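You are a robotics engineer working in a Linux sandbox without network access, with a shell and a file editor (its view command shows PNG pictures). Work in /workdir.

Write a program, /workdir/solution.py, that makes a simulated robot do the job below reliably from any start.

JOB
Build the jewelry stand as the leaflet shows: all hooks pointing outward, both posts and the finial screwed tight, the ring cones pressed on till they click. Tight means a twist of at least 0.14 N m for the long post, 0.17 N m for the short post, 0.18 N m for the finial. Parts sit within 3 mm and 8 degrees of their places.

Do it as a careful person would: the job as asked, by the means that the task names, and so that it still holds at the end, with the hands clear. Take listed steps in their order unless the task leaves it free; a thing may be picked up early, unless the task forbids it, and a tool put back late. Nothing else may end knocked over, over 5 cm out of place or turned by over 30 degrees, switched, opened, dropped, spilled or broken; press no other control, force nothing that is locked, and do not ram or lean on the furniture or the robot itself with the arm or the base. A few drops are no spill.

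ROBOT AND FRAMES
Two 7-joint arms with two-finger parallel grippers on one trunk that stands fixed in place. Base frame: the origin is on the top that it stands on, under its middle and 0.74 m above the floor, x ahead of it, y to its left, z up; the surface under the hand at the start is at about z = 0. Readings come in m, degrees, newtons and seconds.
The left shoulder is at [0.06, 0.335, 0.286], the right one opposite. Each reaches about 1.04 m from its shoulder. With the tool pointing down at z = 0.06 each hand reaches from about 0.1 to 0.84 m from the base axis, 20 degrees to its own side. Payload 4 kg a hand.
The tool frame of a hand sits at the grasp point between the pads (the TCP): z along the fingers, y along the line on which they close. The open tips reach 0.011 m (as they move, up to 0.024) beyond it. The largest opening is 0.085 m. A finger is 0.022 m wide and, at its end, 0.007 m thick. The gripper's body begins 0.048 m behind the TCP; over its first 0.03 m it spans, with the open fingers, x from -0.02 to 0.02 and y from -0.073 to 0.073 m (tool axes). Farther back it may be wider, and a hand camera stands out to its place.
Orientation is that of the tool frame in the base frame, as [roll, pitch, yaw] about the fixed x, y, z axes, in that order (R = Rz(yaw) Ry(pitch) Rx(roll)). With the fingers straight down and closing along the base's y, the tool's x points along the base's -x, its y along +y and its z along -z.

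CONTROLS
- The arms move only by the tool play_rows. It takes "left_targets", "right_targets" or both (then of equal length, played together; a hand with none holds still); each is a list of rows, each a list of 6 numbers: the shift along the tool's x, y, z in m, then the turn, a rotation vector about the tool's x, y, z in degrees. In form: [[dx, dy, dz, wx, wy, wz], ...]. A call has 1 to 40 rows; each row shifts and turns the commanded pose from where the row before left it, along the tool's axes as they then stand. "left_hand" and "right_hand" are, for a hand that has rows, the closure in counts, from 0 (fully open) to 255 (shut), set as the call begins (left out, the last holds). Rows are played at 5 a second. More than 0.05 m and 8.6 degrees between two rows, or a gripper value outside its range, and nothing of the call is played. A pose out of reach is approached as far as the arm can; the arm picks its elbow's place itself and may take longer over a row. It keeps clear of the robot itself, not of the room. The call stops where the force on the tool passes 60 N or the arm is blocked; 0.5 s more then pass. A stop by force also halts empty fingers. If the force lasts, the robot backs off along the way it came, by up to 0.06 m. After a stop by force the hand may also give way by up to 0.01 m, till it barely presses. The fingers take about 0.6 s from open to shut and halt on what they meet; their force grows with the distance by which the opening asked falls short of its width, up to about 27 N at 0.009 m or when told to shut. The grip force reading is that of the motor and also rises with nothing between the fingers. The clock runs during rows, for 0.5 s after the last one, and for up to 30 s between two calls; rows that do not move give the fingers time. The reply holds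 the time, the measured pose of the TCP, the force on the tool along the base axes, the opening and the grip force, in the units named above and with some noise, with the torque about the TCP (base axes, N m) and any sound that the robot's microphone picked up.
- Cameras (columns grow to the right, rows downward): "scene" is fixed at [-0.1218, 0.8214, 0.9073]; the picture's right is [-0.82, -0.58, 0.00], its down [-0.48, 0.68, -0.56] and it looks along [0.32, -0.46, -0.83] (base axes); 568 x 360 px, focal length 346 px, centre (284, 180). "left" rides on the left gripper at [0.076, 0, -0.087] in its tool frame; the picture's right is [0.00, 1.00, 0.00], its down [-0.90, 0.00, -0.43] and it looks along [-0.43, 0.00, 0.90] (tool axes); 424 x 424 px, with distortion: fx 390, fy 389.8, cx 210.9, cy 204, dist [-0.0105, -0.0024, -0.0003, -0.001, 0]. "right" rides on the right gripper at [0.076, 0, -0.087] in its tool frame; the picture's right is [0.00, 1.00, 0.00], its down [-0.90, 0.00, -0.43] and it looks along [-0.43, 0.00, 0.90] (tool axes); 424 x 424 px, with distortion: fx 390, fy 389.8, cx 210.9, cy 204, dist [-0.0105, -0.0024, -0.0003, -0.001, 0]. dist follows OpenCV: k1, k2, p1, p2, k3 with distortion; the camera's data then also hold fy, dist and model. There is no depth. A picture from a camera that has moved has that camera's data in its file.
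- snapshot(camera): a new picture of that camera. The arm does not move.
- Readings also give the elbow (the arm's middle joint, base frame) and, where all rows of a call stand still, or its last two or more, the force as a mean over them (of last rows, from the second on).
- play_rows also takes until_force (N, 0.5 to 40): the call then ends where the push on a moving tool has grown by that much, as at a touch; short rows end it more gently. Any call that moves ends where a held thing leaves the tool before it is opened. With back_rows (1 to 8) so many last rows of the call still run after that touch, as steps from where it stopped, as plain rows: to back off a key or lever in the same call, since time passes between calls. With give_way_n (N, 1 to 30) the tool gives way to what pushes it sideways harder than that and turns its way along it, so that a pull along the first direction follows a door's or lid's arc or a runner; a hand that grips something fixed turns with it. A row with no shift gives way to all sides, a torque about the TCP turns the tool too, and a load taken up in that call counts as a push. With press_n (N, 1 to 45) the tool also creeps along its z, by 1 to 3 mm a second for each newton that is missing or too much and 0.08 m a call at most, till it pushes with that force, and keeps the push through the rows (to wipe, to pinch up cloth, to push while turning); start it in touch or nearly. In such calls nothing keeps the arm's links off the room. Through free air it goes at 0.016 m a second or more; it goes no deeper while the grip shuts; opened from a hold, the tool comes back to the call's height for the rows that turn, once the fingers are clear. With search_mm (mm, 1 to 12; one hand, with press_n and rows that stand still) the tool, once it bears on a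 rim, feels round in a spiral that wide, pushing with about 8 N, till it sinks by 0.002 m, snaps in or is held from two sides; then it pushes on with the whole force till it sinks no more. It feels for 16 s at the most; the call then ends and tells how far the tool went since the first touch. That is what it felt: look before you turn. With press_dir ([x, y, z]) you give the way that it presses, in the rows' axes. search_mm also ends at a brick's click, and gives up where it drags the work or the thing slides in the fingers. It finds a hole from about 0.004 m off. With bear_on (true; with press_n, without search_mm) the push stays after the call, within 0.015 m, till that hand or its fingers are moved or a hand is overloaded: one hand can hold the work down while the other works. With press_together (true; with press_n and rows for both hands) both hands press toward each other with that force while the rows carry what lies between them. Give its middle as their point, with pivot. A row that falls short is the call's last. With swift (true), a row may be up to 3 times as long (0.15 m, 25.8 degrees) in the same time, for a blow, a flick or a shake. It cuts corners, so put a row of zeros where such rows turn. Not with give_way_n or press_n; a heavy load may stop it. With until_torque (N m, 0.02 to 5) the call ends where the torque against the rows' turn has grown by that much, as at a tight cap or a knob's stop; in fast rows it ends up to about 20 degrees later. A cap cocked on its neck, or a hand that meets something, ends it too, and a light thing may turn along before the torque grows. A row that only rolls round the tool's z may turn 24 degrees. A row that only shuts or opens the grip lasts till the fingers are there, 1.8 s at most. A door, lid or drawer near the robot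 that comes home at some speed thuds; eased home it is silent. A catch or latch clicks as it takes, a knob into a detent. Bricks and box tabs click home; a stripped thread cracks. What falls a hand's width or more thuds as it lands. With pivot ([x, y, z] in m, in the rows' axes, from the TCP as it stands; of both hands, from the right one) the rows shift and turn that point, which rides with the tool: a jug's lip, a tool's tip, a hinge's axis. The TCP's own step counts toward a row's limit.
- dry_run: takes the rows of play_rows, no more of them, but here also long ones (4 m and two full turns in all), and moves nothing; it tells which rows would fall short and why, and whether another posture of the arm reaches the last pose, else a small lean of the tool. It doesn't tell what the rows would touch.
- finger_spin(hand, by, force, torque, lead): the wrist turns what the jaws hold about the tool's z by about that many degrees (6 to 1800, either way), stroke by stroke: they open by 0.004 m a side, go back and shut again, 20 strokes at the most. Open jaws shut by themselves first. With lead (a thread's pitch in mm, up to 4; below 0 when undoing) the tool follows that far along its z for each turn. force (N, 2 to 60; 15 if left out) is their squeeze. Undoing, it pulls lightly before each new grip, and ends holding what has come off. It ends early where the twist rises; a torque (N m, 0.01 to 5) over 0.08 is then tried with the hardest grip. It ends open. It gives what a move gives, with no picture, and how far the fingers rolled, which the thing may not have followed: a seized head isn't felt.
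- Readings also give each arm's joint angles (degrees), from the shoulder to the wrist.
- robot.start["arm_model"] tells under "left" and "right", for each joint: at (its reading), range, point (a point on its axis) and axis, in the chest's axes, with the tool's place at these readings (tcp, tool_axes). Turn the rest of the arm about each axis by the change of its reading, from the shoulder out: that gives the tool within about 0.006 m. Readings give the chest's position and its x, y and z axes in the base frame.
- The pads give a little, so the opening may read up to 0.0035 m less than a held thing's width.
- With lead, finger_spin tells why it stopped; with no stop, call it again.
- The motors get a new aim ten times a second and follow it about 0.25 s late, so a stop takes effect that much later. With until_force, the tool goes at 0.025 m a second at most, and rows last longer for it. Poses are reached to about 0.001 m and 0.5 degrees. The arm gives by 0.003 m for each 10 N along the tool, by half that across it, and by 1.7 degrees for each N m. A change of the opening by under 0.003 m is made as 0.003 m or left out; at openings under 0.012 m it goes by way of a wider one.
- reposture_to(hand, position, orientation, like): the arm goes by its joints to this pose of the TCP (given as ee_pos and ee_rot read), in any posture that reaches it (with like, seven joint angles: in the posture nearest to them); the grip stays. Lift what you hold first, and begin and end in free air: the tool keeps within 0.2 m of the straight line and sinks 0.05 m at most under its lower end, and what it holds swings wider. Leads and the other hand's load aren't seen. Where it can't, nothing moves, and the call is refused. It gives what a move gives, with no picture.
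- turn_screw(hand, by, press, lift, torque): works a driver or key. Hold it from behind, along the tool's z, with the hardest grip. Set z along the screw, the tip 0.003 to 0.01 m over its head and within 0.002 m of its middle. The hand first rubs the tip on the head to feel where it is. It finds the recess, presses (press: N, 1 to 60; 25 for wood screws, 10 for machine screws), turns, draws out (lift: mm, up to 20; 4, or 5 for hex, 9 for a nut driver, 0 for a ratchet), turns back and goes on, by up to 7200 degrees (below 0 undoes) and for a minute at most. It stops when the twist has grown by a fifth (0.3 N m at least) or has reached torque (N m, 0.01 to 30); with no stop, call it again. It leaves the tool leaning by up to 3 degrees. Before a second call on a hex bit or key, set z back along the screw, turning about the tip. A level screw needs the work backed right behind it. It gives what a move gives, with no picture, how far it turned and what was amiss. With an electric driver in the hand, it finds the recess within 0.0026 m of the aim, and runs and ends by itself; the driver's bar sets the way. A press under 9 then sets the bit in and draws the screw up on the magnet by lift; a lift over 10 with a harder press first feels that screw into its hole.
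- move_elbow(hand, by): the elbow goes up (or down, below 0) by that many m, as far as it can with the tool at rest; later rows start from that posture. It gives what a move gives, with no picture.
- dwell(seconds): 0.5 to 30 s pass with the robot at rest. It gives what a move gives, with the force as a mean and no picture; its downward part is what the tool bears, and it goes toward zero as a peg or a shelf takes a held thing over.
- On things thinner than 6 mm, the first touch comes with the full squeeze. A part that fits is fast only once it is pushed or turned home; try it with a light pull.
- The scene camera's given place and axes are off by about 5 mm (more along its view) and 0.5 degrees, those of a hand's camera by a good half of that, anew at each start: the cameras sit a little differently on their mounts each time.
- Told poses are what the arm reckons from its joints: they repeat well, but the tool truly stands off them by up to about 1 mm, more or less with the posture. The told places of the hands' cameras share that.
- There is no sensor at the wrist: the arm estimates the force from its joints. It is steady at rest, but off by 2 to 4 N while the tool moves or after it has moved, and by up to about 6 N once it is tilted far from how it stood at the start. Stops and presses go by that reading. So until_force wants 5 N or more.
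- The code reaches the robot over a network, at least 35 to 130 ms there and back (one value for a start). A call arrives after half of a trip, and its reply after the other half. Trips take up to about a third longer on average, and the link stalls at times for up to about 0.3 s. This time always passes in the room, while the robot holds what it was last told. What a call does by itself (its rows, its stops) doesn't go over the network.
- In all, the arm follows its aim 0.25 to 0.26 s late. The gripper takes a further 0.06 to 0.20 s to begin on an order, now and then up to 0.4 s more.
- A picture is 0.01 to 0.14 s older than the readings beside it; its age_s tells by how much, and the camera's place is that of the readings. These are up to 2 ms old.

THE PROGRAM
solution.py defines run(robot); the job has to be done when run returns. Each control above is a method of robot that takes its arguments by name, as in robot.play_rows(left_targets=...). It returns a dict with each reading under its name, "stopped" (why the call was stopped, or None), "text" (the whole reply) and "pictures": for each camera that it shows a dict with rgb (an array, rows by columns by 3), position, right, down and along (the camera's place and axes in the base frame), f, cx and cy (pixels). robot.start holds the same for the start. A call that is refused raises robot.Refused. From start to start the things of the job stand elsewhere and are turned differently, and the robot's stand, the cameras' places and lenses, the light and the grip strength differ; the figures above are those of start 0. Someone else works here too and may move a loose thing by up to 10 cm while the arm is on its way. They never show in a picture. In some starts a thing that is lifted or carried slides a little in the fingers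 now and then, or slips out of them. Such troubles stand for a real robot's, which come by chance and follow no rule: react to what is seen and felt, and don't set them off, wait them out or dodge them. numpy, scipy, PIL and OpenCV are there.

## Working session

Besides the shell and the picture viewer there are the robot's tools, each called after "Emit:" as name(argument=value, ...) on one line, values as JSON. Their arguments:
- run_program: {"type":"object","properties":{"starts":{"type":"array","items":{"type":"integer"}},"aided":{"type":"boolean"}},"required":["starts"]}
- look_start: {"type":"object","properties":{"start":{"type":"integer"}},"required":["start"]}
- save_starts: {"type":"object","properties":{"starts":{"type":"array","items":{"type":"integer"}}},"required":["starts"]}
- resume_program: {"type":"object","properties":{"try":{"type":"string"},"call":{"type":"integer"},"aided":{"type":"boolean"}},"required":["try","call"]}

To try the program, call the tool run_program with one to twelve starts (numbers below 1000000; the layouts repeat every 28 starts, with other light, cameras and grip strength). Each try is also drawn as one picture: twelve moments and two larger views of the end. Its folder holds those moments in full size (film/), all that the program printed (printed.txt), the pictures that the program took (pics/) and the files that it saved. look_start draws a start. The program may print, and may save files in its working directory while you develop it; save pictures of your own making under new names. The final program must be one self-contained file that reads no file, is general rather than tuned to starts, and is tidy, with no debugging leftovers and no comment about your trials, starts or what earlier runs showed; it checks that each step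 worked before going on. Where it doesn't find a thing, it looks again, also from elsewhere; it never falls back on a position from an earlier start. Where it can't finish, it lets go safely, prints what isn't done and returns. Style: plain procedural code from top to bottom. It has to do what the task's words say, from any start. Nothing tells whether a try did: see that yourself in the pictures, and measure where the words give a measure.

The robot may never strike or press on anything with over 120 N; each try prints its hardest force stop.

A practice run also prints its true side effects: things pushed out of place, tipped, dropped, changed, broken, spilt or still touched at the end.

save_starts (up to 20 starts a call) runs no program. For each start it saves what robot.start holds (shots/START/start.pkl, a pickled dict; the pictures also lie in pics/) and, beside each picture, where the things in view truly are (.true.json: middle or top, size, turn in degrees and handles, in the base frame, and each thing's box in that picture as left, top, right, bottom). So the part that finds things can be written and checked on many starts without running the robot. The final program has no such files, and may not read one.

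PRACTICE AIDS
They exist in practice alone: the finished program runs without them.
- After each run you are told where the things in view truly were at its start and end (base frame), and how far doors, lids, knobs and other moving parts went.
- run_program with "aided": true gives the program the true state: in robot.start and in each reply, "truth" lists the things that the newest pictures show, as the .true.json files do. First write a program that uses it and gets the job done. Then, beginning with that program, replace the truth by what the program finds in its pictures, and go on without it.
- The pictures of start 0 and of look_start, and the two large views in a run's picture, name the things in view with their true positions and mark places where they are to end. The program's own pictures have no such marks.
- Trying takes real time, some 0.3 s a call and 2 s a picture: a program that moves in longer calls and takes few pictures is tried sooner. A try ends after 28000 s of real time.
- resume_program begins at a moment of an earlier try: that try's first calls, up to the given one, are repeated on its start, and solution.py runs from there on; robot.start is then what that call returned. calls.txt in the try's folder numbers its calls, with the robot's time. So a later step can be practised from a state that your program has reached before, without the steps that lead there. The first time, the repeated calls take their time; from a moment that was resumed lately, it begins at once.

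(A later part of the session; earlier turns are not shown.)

```bash
cd /workdir && cat src/a_base.py src/d_room.py src/k_run.py; cat t60.py tt.py
```

```text
from itertools import islice

import cv2
import numpy as np
from scipy.spatial import ConvexHull, cKDTree
from scipy.spatial.transform import Rotation

HANDS = ("left", "right")
OTHER = {"left": "right", "right": "left"}
SHOULDER = {"left": np.array([0.06, 0.33, 0.286]), "right": np.array([0.06, -0.33, 0.286])}
JOINT_SIGN = {"left": np.array([-1, 1, 1, 1, 1, 1, 1]), "right": np.array([1, 1, -1, 1, -1, 1, -1])}
UPPER_ARM, FOREARM, WRIST_TO_TCP = 0.4208, 0.3144, 0.3095
OPEN = 0.0853
STILL = [0.0] * 6

state = {}


# ---------------------------------------------------------------- poses

def shift(x=0.0, y=0.0, z=0.0):
    pose = np.eye(4)
    pose[:3, 3] = x, y, z
    return pose


def turn(axis, degrees):
    i, j = {"x": (1, 2), "y": (2, 0), "z": (0, 1)}[axis]
    cos, sin = np.cos(np.radians(degrees)), np.sin(np.radians(degrees))
    pose = np.eye(4)
    pose[i, i], pose[i, j], pose[j, i], pose[j, j] = cos, -sin, sin, cos
    return pose


def make_pose(position, axes):
    pose = np.eye(4)
    pose[:3, :3], pose[:3, 3] = axes, position
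    return pose


def inverse(pose):
    return make_pose(-pose[:3, :3].T @ pose[:3, 3], pose[:3, :3].T)


def apply(pose, points):
    return np.asarray(points) @ pose[:3, :3].T + pose[:3, 3]


def twist_pose(twist):
    return make_pose(twist[:3], Rotation.from_rotvec(twist[3:]).as_matrix())


def gap(a, b):
    """Distance in metres and angle in degrees between two poses."""
    cos = (np.trace(a[:3, :3].T @ b[:3, :3]) - 1) / 2
    return np.linalg.norm(a[:3, 3] - b[:3, 3]), np.degrees(np.arccos(np.clip(cos, -1, 1)))


def heading(vector):
    return np.degrees(np.arctan2(vector[1], vector[0]))


def wrap(degrees, period=360):
    return (degrees + period / 2) % period - period / 2


# ---------------------------------------------------------------- arm kinematics

def arm_chain(hand, joints):
    """Elbow, wrist and tool pose for joint angles that are all counted about +z and +y."""
    upper = shift(*SHOULDER[hand]) @ turn("z", joints[0]) @ turn("y", joints[1]) @ shift(z=UPPER_ARM)
    lower = upper @ turn("z", joints[2]) @ turn("y", joints[3]) @ shift(z=FOREARM)
    tool = lower @ turn("z", joints[4]) @ turn("y", joints[5]) @ turn("z", joints[6] + 180) @ shift(z=WRIST_TO_TCP)
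    return upper[:3, 3], lower[:3, 3], tool


def freedom(joints):
    """How far, in degrees, postures are from the singular ones, in which the arm cannot tell the force on its tool."""
    return np.hypot(joints[..., 5], np.minimum(np.abs(joints[..., 1]), np.abs(np.abs(joints[..., 4]) - 90)))


def solve_arm(hand, tools, room=6):
    """For each of many tool poses, the two elbow-up postures; NaN where out of reach or too near the wrist's limits."""
    reach = tools[:, :3, 3] - WRIST_TO_TCP * tools[:, :3, 2] - SHOULDER[hand]
    span = np.linalg.norm(reach, axis=1)
    bend = np.arccos(np.clip((span ** 2 - UPPER_ARM ** 2 - FOREARM ** 2) / (2 * UPPER_ARM * FOREARM), -1, 1))
    rise = np.arccos(np.clip((span ** 2 + UPPER_ARM ** 2 - FOREARM ** 2) / (2 * UPPER_ARM * span), -1, 1))
    swing, lean = np.arctan2(reach[:, 1], reach[:, 0]), np.arccos(reach[:, 2] / span) - rise
    wrist = Rotation.from_euler("ZY", np.c_[swing, lean + bend]).as_matrix().transpose(0, 2, 1) @ tools[:, :3, :3]
    first = np.degrees(np.c_[swing, lean, 0 * lean, bend, np.arctan2(wrist[:, 1, 2], wrist[:, 0, 2]),
                             np.arccos(wrist[:, 2, 2].clip(-1, 1)), np.arctan2(-wrist[:, 2, 1], wrist[:, 2, 0])])
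    both = np.stack([first, wrap(first * [1, 1, 1, 1, 1, -1, 1] + [0, 0, 0, 0, 180, 0, 180])], 1)
    usable = (np.abs(both[..., 4:]) < np.array([175, 117, 175]) - room).all(2) & (np.abs(span - 0.4895) < 0.2375)[:, None]
    return np.where((usable & (freedom(both) > 15))[..., None], both, np.nan)


def postures(hand, tool, room=10):
    return sorted([joints for joints in solve_arm(hand, tool[None], room)[0] if np.isfinite(joints[0])], key=lambda joints: abs(joints[4]))


# ---------------------------------------------------------------- the room: table edges, the leaflet and low clutter

def grid(step, *heights):
    return np.stack(np.meshgrid(np.arange(-0.4, 1.1, step), np.arange(-1.2, 1.2, step), heights), -1).reshape(-1, 3)


def balls(points, radius):
    return np.c_[points, np.full(len(points), radius)]


def column(start, end, radius):
    return balls(np.linspace(start, end, 24), radius)


ROBOT_BODY = np.vstack([balls(skin([lathe((0, 50), (45, 50)), block(-100, 67, -27, 27, 45, 106)], 0.008), 0.004),
                        column((0, 0, 0.1), (-0.25, 0, 0.8), 0.035),
                        *[column(SHOULDER[hand] * [1, 1, 0], SHOULDER[hand], 0.05) for hand in HANDS]])
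FEET = cKDTree([(0, 0), SHOULDER["left"][:2], SHOULDER["right"][:2]])
FINE_GRID = grid(0.004, 0.001)


def bare_table(view):
    return tidy((view["table"] > 0.5) & view["free"], 4)


def widen_table(view):
    """Adds what a view shows of the table to its known outline. Past the outline there may be a wall, except behind the robot."""
    shown = back_project(view, np.argwhere(bare_table(view)[::3, ::3])[:, ::-1] * 3.0, 0)[:, :2]
    points = np.vstack([state["table"], shown[np.linalg.norm(shown, axis=1) < 1.5]])
    hull = ConvexHull(points)
    state["table"], state["edges"] = points[hull.vertices], hull.equations
    state["walls"] = hull.equations[hull.equations[:, 0] > -0.6]


def inside(points, edges):
    """How far some points lie inside the nearest of some edges."""
    return -(points[:, :2] @ edges[:, :2].T + edges[:, 2]).max(1)


def map_leaflet(views):
    """Places the leaflet, as an obstacle, on the large patch of the table that is always hidden by something pale."""
    cells, slab = grid(0.01, 0), state["slab"]["pose"]
    local = np.abs(apply(inverse(slab), cells))
    cells = cells[(inside(cells, state["edges"]) > 0.03) & (local[:, :2] > [0.17, 0.09]).any(1) & (local.max(1) < 0.55)]
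    hidden, bare = np.zeros((2, len(cells)), bool)
    for view in views:
        hidden |= pick_pixels(view["free"] & view["pale"], project(view, cells)) > 0
        bare |= pick_pixels(view["free"] & ~cv2.dilate(view["pale"], disc(1)), project(view, cells)) > 0
    cells = cells[hidden & ~bare & (FEET.query(cells[:, :2])[0] > 0.14)]
    crowd = cKDTree(cells).query_ball_point(cells, 0.12, return_length=True)
    if len(cells) == 0 or crowd.max() < 150:
        return
    core = cells[crowd > 0.8 * crowd.max()].mean(0)
    cells, options = cells[np.linalg.norm(cells - core, axis=1) < 0.28], []
    for yaw in heading(core - slab[:3, 3]) + np.arange(-50, 50):
        local = apply(turn("z", -yaw), cells)
        front = np.percentile(local[:, 0], 1.5)
        foot = local[local[:, 0] < front + 0.03, 1]
        options.append((len(foot), turn("z", yaw) @ shift(front, np.median(foot))))
    pose = max(options, key=lambda option: option[0])[1]
    pose = fit([(view, "marble", LEAFLET, view["free"]) for view in views], pose, (10, 10, 0.1, 0.1, 0.1, 3), reaches=(16, 10, 5))[0]
    state["leaflet"] = apply(pose, skin(LEAFLET, 0.012))


def map_clutter(view):
    """Notes where a view shows something low on the table that is not a known part, such as a rack."""
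    known = silhouette(view, [solid for thing in state["things"] for solid in placed(SHAPE[thing["kind"]], thing["pose"])])
    coloured = (sum(view[colour] for colour in ("wood", "metal", "pink", "teal")) > 0.5) & ~cv2.dilate(known, disc(5))
    stray = tidy(coloured, 2) | tidy(view["wood"] > 0.5, 3)
    near = np.flatnonzero(np.abs(FINE_GRID[:, :2] - view["eye"][:2, 3]).max(1) < 0.45)
    on_slab = (np.abs(apply(inverse(state["slab"]["pose"]), FINE_GRID[near])[:, :2]) < [0.15, 0.07]).all(1)
    near = near[(inside(FINE_GRID[near], state["edges"]) > 0.02) & ~on_slab]
    low, high = project(view, FINE_GRID[near]), project(view, FINE_GRID[near] + [0, 0, 0.013])
    usable = view["free"] & ~view["pale"] & (stray | ~known)
    shown = (pick_pixels(usable, low) > 0) & (pick_pixels(usable, high) > 0)
    state["clutter"][near[shown]] = (pick_pixels(stray, low) & pick_pixels(stray, high))[shown]


def obstacles(without=None):
    """Everything to keep clear of but the arms, as points with a radius."""
    clutter = FINE_GRID[state["clutter"]]
    groups = [balls(state["leaflet"], 0.006), balls(clutter + [0, 0, 0.008], 0.002), balls(clutter + [0, 0, 0.016], 0.002)]
    groups += [balls(apply(thing["pose"], SKIN[thing["kind"]]), 0.0005) for thing in state["things"]
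               if thing is not without and thing is not state["held"]]
    return np.vstack([ROBOT_BODY, *groups])


def with_other_arm(points, hand, joints=None):
    """Adds the other arm to some obstacles: in a given posture, or else parked."""
    other = OTHER[hand]
    elbow, wrist, tool = arm_chain(other, state["rest"][other] if joints is None else joints)
    return np.vstack([points, column(SHOULDER[other], elbow, 0.055), column(elbow, wrist, 0.055), column(wrist, tool[:3, 3], 0.1)])


def hand_shape(width, load=()):
    """The hand at an opening, with the solids that it holds: corners, boxes and the margins that they need."""
    solids = pads(width) + finger_links(width) + HAND_BODY + list(load)
    margins = np.array([0.0] * 2 + [0.001] * 4 + [0.004] * len(HAND_BODY) + [0.0] * len(load))
    low, high = np.array([solid.min(0) for solid in solids]), np.array([solid.max(0) for solid in solids])
    return {"corners": np.vstack(solids), "corner margins": np.repeat(margins, [len(solid) for solid in solids]),
            "middles": (low + high) / 2, "halves": (high - low) / 2, "margins": margins}


def floor_room(tools, shape):
    """The room that a hand has above the table, counted five times over as the table's height is well known."""
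    heights = tools[..., 2, :3] @ shape["corners"].T + tools[..., 2, 3:]
    return 5 * (heights - shape["corner margins"] - 0.001).min(-1)


def clearance(tool, shape, points, links=()):
    """The room in metres, up to 0.03, that a hand and some points on its arm have at a pose."""
    corners = apply(tool, shape["corners"])
    room = min(0.03, floor_room(tool, shape), inside(corners, state["walls"]).min())
    high = points[points[:, 2] > 0.1]
    for link in links:
        room = min(room, (np.linalg.norm(high[:, :3] - link, axis=1) - high[:, 3]).min() - 0.05, inside(link[None], state["walls"])[0] - 0.05)
    points = points[points[:, 2] + points[:, 3] > corners[:, 2].min() - 0.03]
    points = points[np.abs(points[:, 0] - tool[0, 3]) < 0.45]
    local = (points[:, :3] - tool[:3, 3]) @ tool[:3, :3]
    near = (np.abs(local[:, 0]) < 0.13 + points[:, 3]) & (np.abs(local[:, 1]) < 0.11 + points[:, 3]) & (local[:, 2] < 0.15)
    local, radii = local[near].T.copy(), points[near, 3]
    for middle, half, margin in zip(shape["middles"], shape["halves"], shape["margins"]):
        beyond = np.abs(local - middle[:, None]) - half[:, None]
        distances = np.sqrt((np.maximum(beyond, 0) ** 2).sum(0)) + np.minimum(beyond.max(0), 0)
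        room = min(room, (distances - radii).min(initial=1) - margin)
    return room


def posture_clearance(hand, joints, shape, points):
    elbow, wrist, tool = arm_chain(hand, joints)
    return clearance(tool, shape, points, (elbow, (elbow + wrist) / 2, (elbow + 3 * wrist) / 4))


# ---------------------------------------------------------------- the whole job

def unfinished():
    return [kind for kind in STEPS if len(fitted(kind)) < COUNT[kind]]


def build():
    """Works through the leaflet's steps in their order, and gives up at one that takes too many tries."""
    tries = dict.fromkeys(STEPS, 0)
    while unfinished():
        kind = unfinished()[0]
        tries[kind] += 1
        checkpoint(kind)
        try:
            advance(kind)
        except Trouble as trouble:
            note("TROUBLE", trouble)
            tries[kind] += 3
        if tries[kind] > 50 + 15 * COUNT[kind]:
            raise Trouble(f"no way was found to fit the {kind}")


def leave():
    """Sets down what is still held and takes both hands away from the stand."""
    for _ in range(4):
        try:
            if state["held"]:
                deliver(None)
            for hand in HANDS:
                park(hand)
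            return
        except Trouble as trouble:
            print(f"While leaving: {trouble}.")


def run(robot):
    views = begin(robot)
    try:
        survey(views)
        build()
    except Trouble as trouble:
        print(f"Stopped: {trouble}.")
    leave()
    faults = [f"{COUNT[kind] - len(fitted(kind))} x {kind} not fitted" for kind in unfinished()]
    faults += [f"{part['kind']} not tight" for part in fitted(*SCREWED) if part["twist"] < 0.2]
    print("Not done: " + ", ".join(faults) + "." if faults else "The stand is built.")
# replay the routing at each "no clear way"
exec(open('tt.py').read())
import re
class Stop(Exception): pass
def travel(hand,goal):
    t0=time.time();w=next(routes(hand,goal),None);CASES.append((hand,goal,pickle.dumps({k:v for k,v in state.items()})))
    print('  ',hand,joints_of(hand).round(),goal.round(),arm_chain(hand,goal)[2][:3,3].round(2),'none' if w is None else len(w),round(time.time()-t0,1))
    raise Stop
def call(*a,**k): print('   call');raise Stop
CASES=[]
for d in sorted(sum([glob.glob(f'runs/{a}*') for a in sys.argv[1:]],[])):
    L=open(d+'/log.txt').read().split('\n');done=set()
    for i,l in enumerate(L):
        if 'no clear way' in l and 'CHECKPOINT' in L[i-1]+L[i-2] and '#' not in L[i-1] and 'REFUSED' not in L[i-1]:
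            c=(L[i-1] if 'CHECKPOINT' in L[i-1] else L[i-2]).split('CHECKPOINT ')[1].rsplit(' ',1)
            if c[1] in done: continue
            done.add(c[1]);load(f'{d}/c{int(c[1]):04d}.pkl');state['failed']=[];print(d[5:],c,end='')
            try: advance(c[0])
            except Stop: pass
pickle.dump(CASES,open('tmp/cases.pkl','wb'))
exec(open('dv.py').read())
def note(*a):
    if os.environ.get('V'): print(*a)
def checkpoint(*a,**k): pass
def load(f):
    s,_,n,_=pickle.load(open(f,'rb'));state.update(s)
def last(run): return sorted(glob.glob(f'runs/{run}/c*.pkl'))[-1]
def show(kind,steps): return steps and [(s["hand"][0], [i for i, g in enumerate(GRASPS[kind]) if g is s["grasp"]], s["skew"], round(s["cost"]), s["pose"][:2, 3].round(2).tolist()) for s in steps]
def dump(*kinds):
    for t in state['things']:
        if not kinds or t['kind'] in kinds: print(t['kind'],t['pose'][:3,3].round(3),'fit' if t['fitted'] else '', round(t.get('match',0),2), round(t.get('trust',0),2), 'z',t['pose'][:3,2].round(2),'x',t['pose'][:3,0].round(2))
def why(thing,poses,label,fits=False):
    pts={h:with_other_arm(obstacles(without=thing),h) for h in HANDS}
    for h in HANDS:
        out=[]
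        for i,g in enumerate(GRASPS[thing['kind']]):
            if fits and not g['fits']: continue
            c,j=reach_costs(h,g,np.array(poses))
            for k in np.flatnonzero(np.isfinite(c)):
                out.append((i,round(c[k]),round(1000*posture_clearance(h,j[k,0],g['shape'],pts[h])),round(1000*posture_clearance(h,j[k,1],OPEN_HAND,pts[h]))))
        print(label,h,sorted(out,key=lambda o:-min(o[2],o[3]))[:8])
```

```bash
cd /workdir && cat src/h_grasps.py src/i_handling.py
```

```text
# ---------------------------------------------------------------- grasps and plans

GAPE, SKEW_GAPE = 0.010, 0.018
HOVER = 0.06
REGRIP_COST = 600
LEAST_ROOM, SQUEEZE = 0.001, -0.003
OPEN_HAND = hand_shape(OPEN)


def grasps_at(tip, back, closing, width, fits, cost=0, gape=GAPE):
    """Both ways to take a part with the finger tips' middle at a point (in mm) and the hand lying back along a direction."""
    width, back = width / 1000, np.array(back, float)
    tools = [make_pose(np.array(tip) / 1000 + tip_reach(width) * back, np.array([np.cross(y, -back), y, -back]).T)
             for y in (np.array(closing, float), -np.array(closing, float))]
    return [{"tool": tool, "width": width, "fits": fits, "cost": cost, "gape": gape, "shape": hand_shape(width + gape),
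             "may skew": False, "lengthwise": False} for tool in tools]


def sin_cos(degrees):
    return np.sin(np.radians(degrees)), np.cos(np.radians(degrees))


def pad_dip(lean):
    """How far, in mm, a leaning pad's corner lies below the middle of its tip."""
    sin, cos = sin_cos(abs(lean))
    return 5.75 * sin + 5.3 * (1 - cos)


def grasps_from_above(height, width, yaws=(0,), gape=GAPE):
    found = []
    for lean in (0, 15, -15, 30, -30):
        sin, cos = sin_cos(lean)
        for yaw in yaws:
            axes = turn("z", yaw)[:3, :3]
            found += grasps_at(axes @ [6 * sin, 0, height + pad_dip(lean)], axes @ [-sin, 0, cos], axes[:, 1], width, True, 4 * abs(lean), gape)
    return found


def round_grasps(radius, height, tilt=90, most_slant=0):
    """From the top for fitting; aslant to stand the part up or to shift it."""
    found = grasps_at((0, 0, max(2.8, height - 2)), (0, 0, 1), (0, 1, 0), 2 * radius, True)
    for slant in (20, 38, 45, 52, 70, 130, 110, 90):
        sin, cos = sin_cos(slant)
        tip = (min(6, radius - 2.5 - pad_dip(90 - slant) + (tilt - 90) / 10), 0, max(height, pad_dip(slant) + 2.5))
        found += grasps_at(tip, (-sin, 0, cos), (0, 1, 0), 2 * radius, slant <= most_slant, 900 * (slant <= most_slant))
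    return [grasp | {"may skew": True} for grasp in found]


def side_grasps(kind, *places):
    """Where something lies close beside a round part, it is shifted by some other place, given by height and radius."""
    found, rest = [], RESTS[kind][1]
    for height, radius in places:
        along, _, above = 1000 * apply(rest, [0, 0, height / 1000])
        for lean in (0, 25, -25):
            sin, cos = sin_cos(lean)
            found += grasps_at((along, 0, max(above - 5, 2.5 + pad_dip(lean))), (sin, 0, cos), (0, 1, 0), 2 * radius, False, 500)
    return [grasp | {"tool": inverse(rest) @ grasp["tool"]} for grasp in found]


def end_grasps(kind):
    """Where there is no room beside a lying round part, it is shifted by its two ends."""
    rest, found = RESTS[kind][1], []
    along = 1000 * np.vstack(placed(SHAPE[kind], rest))[:, 0]
    for lean in (0, 20, -20, 35, -35):
        sin, cos = sin_cos(lean)
        tip = ((along.min() + along.max()) / 2, -7 * np.sign(lean), (1.5 if kind == "cone" else 4) + pad_dip(lean))
        found += grasps_at(tip, (0, sin, cos), (1, 0, 0), np.ptp(along), False, 400)
    return [grasp | {"tool": inverse(rest) @ grasp["tool"]} for grasp in found]


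def hook_grasps():
    """A lying hook is taken aslant by its block, clear of its rod, so that a quarter turn stands it up in the hand."""
    found = []
    for side in (1, -1):
        for slant in (45, 52, 38, 0, 20, -20, -45, 58, -58):
            sin, cos = sin_cos(slant)
            cost = 2 * abs(slant - 45) * (slant > 30) + 300 * (abs(slant) > 55)
            found += grasps_at((0, side * 2.8 * cos, 9.6 + 2.8 * sin), (0, side * cos, sin), (1, 0, 0), 14, 30 < slant < 55, cost)
        for slant in (0, 25, -25):
            sin, cos = sin_cos(slant)
            found += grasps_at((0, side * (pad_dip(slant) + 2), 2), (0, side * cos, sin), (1, 0, 0), 14, False, 250)
        for lean in (0, 25, -25, 45, -45, 58, -58):
            sin, cos = sin_cos(lean)
            found += grasps_at((-2 * sin, side * (pad_dip(lean) - 4), 3.1), (sin, side * cos, 0), (0, 0, 1), 29.8, False, 30 + 4 * max(0, abs(lean) - 25))
    for lean in (0, 20, -20, 45, -45):
        sin, cos = sin_cos(lean)
        found += grasps_at((-2 * sin, 0, 5 + pad_dip(lean)), (sin, 0, cos), (0, 1, 0), 14, True, abs(lean) + 4 * max(0, abs(lean) - 20))
    return found


def toppled_hook_grasps():
    """A hook may also lie on the back of its block, with its rod in the air."""
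    found = []
    for lean in (45, 35, 20, 0, -20, -45):
        sin, cos = sin_cos(lean)
        found += grasps_at((pad_dip(lean) - 4.5, 0, 9 - 4 * sin), (cos, 0, sin), (0, 1, 0), 14, lean > 30, 350 - lean)
    for side in (1, -1):
        sin, cos = sin_cos(45)
        found += grasps_at((1.3, 1.3 * side, 3.1), (cos, side * sin, 0), (0, 0, 1), 29.8, False, 300)
    return found


def mirror_grasps():
    """A mirror that has fallen over is taken aslant across its rim."""
    found = grasps_from_above(54, 8)
    for side in (1, -1):
        for slant in (45, 35, 55):
            sin, cos = sin_cos(slant)
            found += grasps_at((0, side * (pad_dip(slant) - 2.3), 50 - 6 * sin), (0, side * cos, sin), (1, 0, 0), 63.7, True, 300 + 4 * abs(slant - 45))
    return found


GRASPS = {
    "mirror": mirror_grasps(),
    "dish": grasps_from_above(10, 54.6),
    "cone": side_grasps("cone", (33, 10)) + end_grasps("cone") + round_grasps(12, 0, 101, 20),
    "long post": side_grasps("long post", (8, 12.4), (25, 12.4), (68, 12.4)) + round_grasps(12.4, 48),
    "short post": side_grasps("short post", (2, 12.4), (38, 12.4), (62, 3.9)) + end_grasps("short post") + round_grasps(12.4, 20),
    "finial": side_grasps("finial", (29, 9.9)) + end_grasps("finial") + round_grasps(13.3, 0),
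    "six-way hub": grasps_from_above(14, 26, (0, 30, 60, 90, 120, 150), 0.007),
    "four-way hub": grasps_from_above(14, 26, (0, 45, 90, 135), 0.007),
    "long hook": hook_grasps() + toppled_hook_grasps(),
    "short hook": hook_grasps() + toppled_hook_grasps(),
}


def backed(tools, grasp, height=HOVER):
    """The way to and from a grasp: straight up or, to get under the stand's hooks, along the fingers."""
    return tools @ shift(z=-1.7 * height) if grasp["lengthwise"] else raised(tools, height)


def alike(kind, pose, step=20):
    """The poses that a part cannot be told from."""
    if kind in ROUND and is_upright(pose):
        return [pose @ turn("z", yaw) for yaw in range(0, 360, step)]
    return [pose]


def skewed(thing, angle):
    """The pose that a lying part takes when jaws close on it askew."""
    pivot = shift(*(middle_of(thing) if thing["kind"] in HOOKS else apply(thing["pose"], GRASPS[thing["kind"]][-1]["tool"][:3, 3])))
    return pivot @ turn("z", angle) @ inverse(pivot) @ thing["pose"]


def free_spots(thing):
    """Roomy places on the table, near the part or near the slab, where a part can be put down for a new grip."""
    cells, points = grid(0.02, 0), obstacles(without=thing)
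    cells = cells[(inside(cells, state["edges"]) > 0.09) & (FEET.query(cells[:, :2])[0] > 0.19)]
    room, from_post = cKDTree(points[points[:, 2] < 0.15, :2]).query(cells[:, :2])[0], np.linalg.norm(cells - state["slab"]["pose"][:3, 3], axis=1)
    room[from_post < 0.18] = 0
    detour = np.linalg.norm(cells - middle_of(thing), axis=1) + from_post
    merit = np.where(room > (0.075 if "hub" in thing["kind"] or "long" in thing["kind"] else 0.05), np.minimum(room, 0.09) - 0.1 * detour, -9)
    left, right = [np.abs(np.linalg.norm(cells[:, :2] - SHOULDER[hand][:2], axis=1) - 0.46) < 0.22 for hand in HANDS]
    spots = []
    for zone in [left & right] * 8 + [left & ~right, right & ~left] * 5:
        if merit[zone].max(initial=-9) > -9:
            spots.append(cells[zone][np.argmax(merit[zone])])
            merit[np.linalg.norm(cells - spots[-1], axis=1) < 0.09] = -9
    return spots


def way_stations(thing):
    """The poses in which a part can rest between two grips, in groups of poses that are alike."""
    kind, stations = thing["kind"], []
    for spot in [] if thing["fitted"] else free_spots(thing):
        for rest in RESTS[kind][kind == "mirror":4]:
            yaws = [0] if kind in ROUND and is_upright(rest) else range(0, 2 * PERIOD[kind] if "hub" in kind else 360, 30)
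            stations += [alike(kind, shift(*spot) @ turn("z", yaw) @ rest, 30) for yaw in yaws]
    return stations


def reach_costs(hand, grasp, poses):
    """For a grasp on a part at many poses: how awkward it is for the arm, and its postures there and above."""
    tools = poses @ grasp["tool"]
    costs, joints = np.full(len(tools), np.inf), np.zeros((len(tools), 2, 7))
    chosen = np.flatnonzero((tools[:, 2, 2] < -0.42) & (np.abs(tools[:, 2, 1]) < 0.56))
    chosen = chosen[floor_room(tools[chosen], grasp["shape"]) > 0.002]
    for failed_hand, failed in state["failed"]:
        if failed_hand == hand:
            chosen = chosen[np.abs((tools[chosen] - failed) * [1, 1, 1, 15]).max((1, 2), initial=0) > 0.25]
    if len(chosen):
        down, above = solve_arm(hand, tools[chosen]), solve_arm(hand, backed(tools[chosen], grasp))
        bend, roll, pitch, spin = np.abs(down[..., 3:]).transpose(2, 0, 1)
        awkward = 0.3 * (roll + spin) + 5 * np.maximum(25 - pitch, 0) + 2 * np.maximum(roll - 90, 0) + 8 * np.maximum(np.abs(bend - 92) - 43, 0)
        awkward += 10 * np.maximum(np.maximum(roll, spin) - 155, 0) + 15 * np.maximum(pitch - 103, 0)
        awkward += 1000 * np.abs(tools[chosen, 2, 1:2])
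        awkward = np.where(np.abs(above - down).max(2) < 40, awkward, np.inf)
        costs[chosen] = awkward.min(1)
        joints[chosen] = np.stack([down, above], 2)[np.arange(len(chosen)), awkward.argmin(1)]
    return costs, joints


def room_cost(hand, shape, joints, points, least):
    """What the lack of room at a grasp costs."""
    room = posture_clearance(hand, joints[0], shape, points)
    if room < least or posture_clearance(hand, joints[1], OPEN_HAND, points) < 0.003:
        return np.inf
    return 20000 * max(0, 0.008 - room) + 200000 * max(0, LEAST_ROOM - room)


def can_draw_out(kind, pose, grasp, shape, points):
    loaded = hand_shape(grasp["width"], placed(SHAPE[kind], inverse(grasp["tool"])))
    return all(clearance(backed(pose @ grasp["tool"], grasp, height), solids, points) > 0
               for height in np.linspace(0.006, HOVER, 8) for solids in (shape, loaded))


def cheapest_chain(costs, grasp_costs):
    """From costs by station and hold: the pairs of them that lead from the first station to the last, or None."""
    ahead, onward = [costs[-1] + grasp_costs], []
    for _ in range(3):
        onward.append((costs[1:-1] + ahead[-1]).min(1) + REGRIP_COST)
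        ahead.append(np.minimum(ahead[0], (costs[1:-1] + onward[-1][:, None]).min(0, initial=np.inf) + grasp_costs))
    chain, station = [], 0
    for level in (3, 2, 1, 0):
        hold = np.argmin(costs[station] + ahead[level])
        if np.isinf(costs[station, hold] + ahead[level][hold]):
            return None
        if ahead[0][hold] <= ahead[level][hold]:
            return chain + [(station, hold), (len(costs) - 1, hold)]
        chain += [(station, hold), (1 + np.argmin(costs[1:-1, hold] + onward[level - 1]), hold)]
        station = chain[-1][0]


def plan(thing, goals=None, least=LEAST_ROOM):
    """The picks and places, in turn, that bring a part to one of the goal poses (or any free spot) with few grips; or None."""
    kind, points = thing["kind"], {hand: with_other_arm(obstacles(without=thing), hand) for hand in HANDS}
    holds = [(hand, grasp) for hand in HANDS for grasp in GRASPS[kind]]
    if least == SQUEEZE:
        holds += [(hand, grasp | {"lengthwise": True, "cost": grasp["cost"] + 300, "may skew": grasp["may skew"] or kind in HOOKS, "fits": False})
                  for hand, grasp in holds]
    skews = (15, -15, 30, -30) if kind in ROUND + HOOKS and not is_upright(thing["pose"]) else ()
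    stations = [alike(kind, thing["pose"]) + [skewed(thing, angle) for angle in skews], *way_stations(thing)]
    stations.append([pose for goal in goals for pose in alike(kind, goal)] if goals else sum(stations[1:], []) or [thing["pose"]])
    poses, firsts = np.concatenate(stations), np.cumsum([0] + [len(station) for station in stations])
    if thing is state["held"]:
        holds.append((thing["hand"], thing["grasp"] | {"tool": inverse(thing["grip"]), "lengthwise": False}))
    costs, joints = [np.stack(table, 1) for table in zip(*[reach_costs(hand, grasp, poses) for hand, grasp in holds])]
    costs[firsts[-2]:, [bool(goals) and not grasp["fits"] for _, grasp in holds]] = np.inf
    costs[1:1 + len(skews)] += 200 + 10 * np.abs(skews).reshape(-1, 1) + [0 if grasp["may skew"] else np.inf for _, grasp in holds]
    costs[:firsts[1]] += [80 * (OTHER[hand] not in state["parked"]) for hand, _ in holds]
    costs += 60 * np.linalg.norm(poses[:, :3, 3] - thing["pose"][:3, 3], axis=1, keepdims=True)
    checked = np.zeros(costs.shape, bool)
    if thing is state["held"]:
        costs[:firsts[1]], costs[0, -1], checked[0, -1] = np.inf, 0, True
    while chain := cheapest_chain(np.minimum.reduceat(costs, firsts[:-1]), np.array([grasp["cost"] for _, grasp in holds])):
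        steps = [(firsts[station] + np.argmin(costs[firsts[station]:firsts[station + 1], hold]), hold) for station, hold in chain]
        if all(checked[step] for step in steps):
            return [{"hand": holds[hold][0], "grasp": holds[hold][1], "pose": poses[row], "joints": joints[row, hold, 1],
                     "skew": (0, *skews)[row] if row <= len(skews) else 0, "cost": costs[row, hold], "least": least} for row, hold in steps]
        for row, hold in steps:
            if not checked[row, hold]:
                hand, grasp = holds[hold]
                shape = hand_shape(grasp["width"] + GAPE + SKEW_GAPE) if 0 < row <= len(skews) else grasp["shape"]
                costs[row, hold] += room_cost(hand, shape, joints[row, hold], points[hand], least if row < firsts[1] else LEAST_ROOM)
                if grasp["lengthwise"] and not can_draw_out(kind, poses[row], grasp, shape, points[hand]):
                    costs[row, hold] = np.inf
                checked[row, hold] = True
    return None


# ---------------------------------------------------------------- measuring from close by

def sight_of(view, thing):
    """A sight of one part, without the edges that it shares with the stand's parts of the same colour."""
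    colour = COLOUR[thing["kind"]]
    others = silhouette(view, solids_of([other for other in fitted() if other is not thing and (colour == "metal" or COLOUR[other["kind"]] == colour)]))
    own = cv2.dilate(silhouette(view, solids_of([thing])), disc(1))
    return view, colour if colour == "pink" else "sharp", SHAPE[thing["kind"]], view["free"] & (own | ~cv2.dilate(others, disc(3)))


def measure_grip(view):
    """Finds out how the held part sits between the fingers, and tells whether that is still as it was gripped."""
    held = state["held"]
    frame, sights = view["tool"] @ shift(z=tip_reach(view["width"]) - 0.007), [(view, "sharp", SHAPE[held["kind"]], view["free"])]
    if "hub" in held["kind"]:
        turned = best_fit(sights, [held["pose"] @ turn("z", angle) for angle in range(-24, 25, 4)], (0.3, 0.3, 0.3, 0.2, 0.2, 3), held["pose"])[0]
        held["pose"] = held["pose"] @ turn("z", heading((inverse(held["pose"]) @ turned)[:3, 0]))
    local, give = inverse(frame) @ held["pose"], 0.3 if held["kind"] == "mirror" else 1

    def slide(pose):
        return gap(inverse(frame) @ pose @ inverse(local), np.eye(4))

    def merit(result):
        return result[1] - min(0.25, np.dot(slide(result[0]), [50, 0.012]))

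    fits = [fit(sights, held["pose"], (0.4, 0.2, 0.4, 0.3, give, 0.3), frame, (4, 3, 2)),
            fit(sights, held["pose"], (0.6, 0.3, 0.6, give, 2 * give, give), frame, (8, 6, 4, 3, 2))]
    if max(fits, key=merit)[1] < 0.75:
        steps = np.linspace(-0.008, 0.008, 5)
        guesses = [frame @ shift(x, 0, z) @ turn("y", angle * give) @ local for x in steps for z in steps for angle in (0, 15, -15)]
        slid = [fit(sights, guess, (1.5, 0.3, 1.5, give, 4 * give, give), frame, (7, 4, 3, 2)) for guess in guesses]
        fits += [result for result in slid if result[1] > 0.62]
    pose, match, _ = max(fits, key=merit)
    note("grip", held["kind"], match, (inverse(frame) @ pose @ inverse(local))[:3, 3], slide(pose)[1])
    if match < 0.5 or abs(view["width"] - held["width"]) > 0.0025:
        note("DOUBTFUL")
        return False
    distance, angle = slide(pose)
    held["pose"], held["grip"] = pose, inverse(view["tool"]) @ pose
    return distance < 0.0025 and angle < 6


def move_things(things, change):
    for thing in things:
        thing["pose"] = change @ thing["pose"]


def level(change, near):
    """The level part of a change of pose, as it acts near a point."""
    return shift(*apply(change, near)[:2]) @ turn("z", heading(change[:3, 0])) @ shift(*-near[:2])


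def tier(hub):
    """A fitted hub and the hooks on it."""
    return [hub] + fitted("long hook" if hub["kind"] == "six-way hub" else "short hook")


def fit_brass(view, things, change, near, play, *marble):
    """The change of pose that brings some of the stand's parts onto their edges in a view."""
    covers = [thing for thing in fitted("dish", "cone", "short hook") + [state["held"]] if thing]
    free = view["free"] & ~cv2.dilate(silhouette(view, solids_of(covers)), disc(4))
    solids = solids_of([thing for thing in things if thing["kind"] not in ("dish", "cone", "short hook")])
    rest = solids_of([thing for thing in fitted() if not any(thing is other for other in things)])
    mask = cv2.dilate(silhouette(view, placed(solids, change)), disc(1))
    sights = [(view, "brass", solids, free & (mask | ~cv2.dilate(silhouette(view, rest), disc(3))))]
    sights += [(view, "marble", outline, free & ~cv2.dilate(mask, disc(4))) for outline in marble]
    return fit(sights, change, play, shift(*near), (14, 9, 5, 3, 2))


def about(point, degrees):
    return shift(*point) @ turn("z", degrees) @ shift(*-point)


def track_hub(view, guesses=range(-24, 25, 4)):
    """Finds out how far the top hub has turned on its post, and where that stands."""
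    for hub in fitted("four-way hub") or fitted("six-way hub"):
        axis, sights = hub["pose"][:3, 3], [(view, "sharp", solids_of(tier(hub)), usable_pixels(view, []))]
        change, match, shown = best_fit(sights, [about(axis, angle) for angle in guesses], (0.5, 0.5, 0.2, 0.1, 0.1, 3), shift(*axis))
        note("hub", match, shown, apply(change, axis) - axis, heading(change[:3, 0]))
        if match > 0.45 and shown > 0.25:
            move_things(tier(hub), about(axis, heading(change[:3, 0])))
            move_things(fitted(), shift(*(apply(change, axis) - axis)[:2]))


def track_stand(view, near):
    """Brings the stand's pose, and the turn of its top hub, up to date with a view that shows a spot on it."""
    track_hub(view)
    change, match, shown = fit_brass(view, fitted(), np.eye(4), near, (3, 3, 0.3, 0.1, 0.1, 1), placed(SHAPE["slab"], state["slab"]["pose"]))
    note("stand", match, shown, apply(change, near) - near, heading(change[:3, 0]))
    if match < 0.35:
        state["stand lost"] = True
        raise Trouble("the stand does not look as expected")
    move_things(fitted(), level(change, near))
    track_hub(view, (0,))


# ---------------------------------------------------------------- taking and putting down

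def avoid(step):
    state["failed"].append((step["hand"], step["pose"] @ step["grasp"]["tool"]))


def approach(step):
    """Takes the arm to the posture above a pick or a place; one that it cannot get to is not planned again."""
    try:
        use(step["hand"])
        travel(step["hand"], step["joints"])
    except Blocked:
        avoid(step)
        raise


def rise(hand, height=HOVER):
    tool = tool_pose(hand)
    move(hand, raised(tool, 0.016), raised(tool, height), step=0.012)


def back_out(pick):
    tool = tool_pose(pick["hand"])
    move(pick["hand"], backed(tool, pick["grasp"], 0.016), backed(tool, pick["grasp"]), step=0.012)


def spot_part(thing, view):
    """Makes sure that a part is where it was thought to be, and measures its pose."""
    kind = thing["kind"]
    if thing["fitted"]:
        return track_stand(view, thing["pose"][:3, 3])
    update_things(view)
    if thing["kind"] != kind or not any(other is thing for other in loose()):
        raise Trouble(f"the {kind} is not where it was")
    thing["pose"], match, shown = fit_loose(kind, thing["pose"], (4, 4, 0.3, 0.2, 0.2, 6), (view, usable_pixels(view, fitted())))
    note("spot", kind, match, shown, thing["pose"][:3, 3])
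    if match < (0.45 if thing["trust"] == CERTAIN else 0.62) or shown < 0.4:
        forget(thing)
        examine(kind, middle_of(thing))
        raise Trouble(f"the {kind} does not look as expected")


def grip(thing, pick):
    """Looks at a part from close by and closes the jaws on it."""
    hand, grasp, kind = pick["hand"], pick["grasp"], thing["kind"]
    approach(pick)
    open_jaws(hand)
    spot_part(thing, look(hand))
    poses = [pose @ turn("z", yaw) for pose in alike(kind, skewed(thing, pick["skew"]), 1) for yaw in range(0, 360, PERIOD[kind])]
    pose = min(poses, key=lambda option: gap(option, pick["pose"])[1])
    distance, angle = gap(pose, pick["pose"])
    if distance > 0.012 or angle > 12:
        raise Trouble(f"the {kind} lies otherwise than expected")
    tool, width = pose @ grasp["tool"], grasp["width"] + grasp["gape"] + SKEW_GAPE * bool(pick["skew"])
    if clearance(tool, hand_shape(width), with_other_arm(obstacles(without=thing), hand)) < pick["least"] - 0.0015:
        avoid(pick)
        raise Trouble(f"there is no room to grip the {kind}")
    if grasp["lengthwise"]:
        set_jaws(hand, width)
    move(hand, backed(tool, grasp, 0.05), backed(tool, grasp, 0.03), width=width, step=0.007)
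    if not move(hand, tool, step=0.004, until_force=10)["stopped"] and gap(tool, tool_pose(hand))[0] < 0.003:
        set_jaws(hand, 0)
    note("gripped", opening(hand), grasp["width"], apply(inverse(tool), tool_pose(hand)[:3, 3]))
    if not -0.005 < opening(hand) - grasp["width"] < 0.002:
        set_jaws(hand, width)
        back_out(pick)
        avoid(pick)
        raise Trouble(f"the {kind} was not gripped well")
    offset = apply(inverse(tool_pose(hand)), tool[:3, 3]) * [1, 0, 1]
    thing.update(hand=hand, grasp=grasp, grip=shift(*offset) @ inverse(grasp["tool"]), width=opening(hand))


def take(thing, pick):
    grip(thing, pick)
    state["held"], state["last"], thing["fitted"] = thing, thing, False
    back_out(pick)


def let_go(thing, height=HOVER):
    """Opens the jaws a little and lifts the hand clear of a part."""
    state["held"], thing["trust"] = None, 0.3
    if opening(thing["hand"]) < thing["width"] + 0.004:
        set_jaws(thing["hand"], thing["width"] + thing["grasp"]["gape"])
    rise(thing["hand"], height)


def put_down(place):
    held = state["held"]
    approach(place)
    measure_grip(look(held["hand"]))
    tool = place["pose"] @ inverse(held["grip"])
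    if not move(held["hand"], raised(tool, 0.04), raised(tool, 0.004), step=0.005, until_force=8)["stopped"]:
        move(held["hand"], raised(tool, -0.0005), step=0.001, until_force=6)
    held["pose"] = place["pose"]
    let_go(held)


def room_at(spots, points):
    return (np.linalg.norm(spots[:, None, :2] - points[:, :2], axis=2) - points[:, 3]).min(1)


def strokes(thing):
    """Where the finger tips could start and end to push a part to a roomier place, the best first."""
    skin, points, found = apply(thing["pose"], SKIN[thing["kind"]]), obstacles(without=thing), []
    for floor in (0, SLAB_TOP + 0.002)[:1 + (skin[:, 2].max() > SLAB_TOP + 0.012)]:
        in_way = points[np.abs(points[:, 2] - floor - 0.02) < 0.02]
        needed = min(0.015, room_at(middle_of(thing)[None], in_way)[0] - 0.002)
        for bearing in range(0, 360, 20):
            frame = shift(*middle_of(thing)[:2], floor) @ turn("z", bearing)
            local = apply(inverse(frame), skin)
            lane = local[(np.abs(local[:, 1]) < 0.014) & (local[:, 2] > 0.005), 0]
            for length in (0.05, 0.09) if len(lane) else ():
                path = apply(frame, np.linspace(0.012, length, 8)[:, None] * [1, 0, 0])
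                from_post = np.linalg.norm([middle_of(thing)[:2], path[-1, :2]] - state["slab"]["pose"][:2, 3], axis=1)
                if room_at(path, in_way).min() > needed and inside(path, state["edges"]).min() > 0.08 and from_post[1] > min(from_post[0], 0.13):
                    merit = min(0.08, room_at(path[-1:], points[points[:, 2] < 0.15])[0]) - 0.1 * length
                    found.append((merit, apply(frame, [[lane.min() - 0.018, 0, 0], [length - 0.015, 0, 0]])))
    return [ends for _, ends in sorted(found, key=lambda stroke: -stroke[0])]


def plan_shove(thing):
    """A hand, its posture at the outset and the poses by which its shut fingers get behind a part and push it; or None."""
    shape, own = hand_shape(0), balls(apply(thing["pose"], SKIN[thing["kind"]]), 0.002)
    points = {hand: with_other_arm(obstacles(without=thing), hand) for hand in HANDS}
    tips = [turn("z", yaw) @ turn("y", 180 - lean) @ turn("z", roll) @ shift(z=-tip_reach(0))
            for lean in (0, 25, 45, 62, 75) for yaw in range(0, 360, 30) for roll in range(0, 360, 90 if lean else 360)]
    tips = [raised(tool, 0.0025 - apply(tool, np.vstack(pads(0)))[:, 2].min()) for tool in tips]
    for start, end in strokes(thing)[:24]:
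        for tool in tips:
            path = [shift(*start) @ tool @ shift(z=-back) for back in (0.08, 0.04, 0.02, 0)] + [shift(*spot) @ tool for spot in np.linspace(start, end, 5)[1:]]
            for hand in HANDS:
                for series in solve_arm(hand, np.array(path), 10).transpose(1, 0, 2):
                    if (np.abs(np.diff(series, axis=0)).max() < 25 and all(clearance(pose, shape, own) > 0 for pose in path[:4])
                            and all(posture_clearance(hand, joints, shape, points[hand]) > 0.0015 for joints in series[::-1])):
                        return hand, series[0], path
    return None


def shove(thing, hand, joints, path):
    use(hand)
    set_jaws(hand, 0)
    travel(hand, joints)
    if not move(hand, path[3], step=0.005, until_force=7)["stopped"]:
        move(hand, path[-1], step=0.005, until_force=6)
    move(hand, path[3], path[0], step=0.012)
    thing["pose"] = path[-1] @ inverse(path[3]) @ thing["pose"]
    forget(thing)
```

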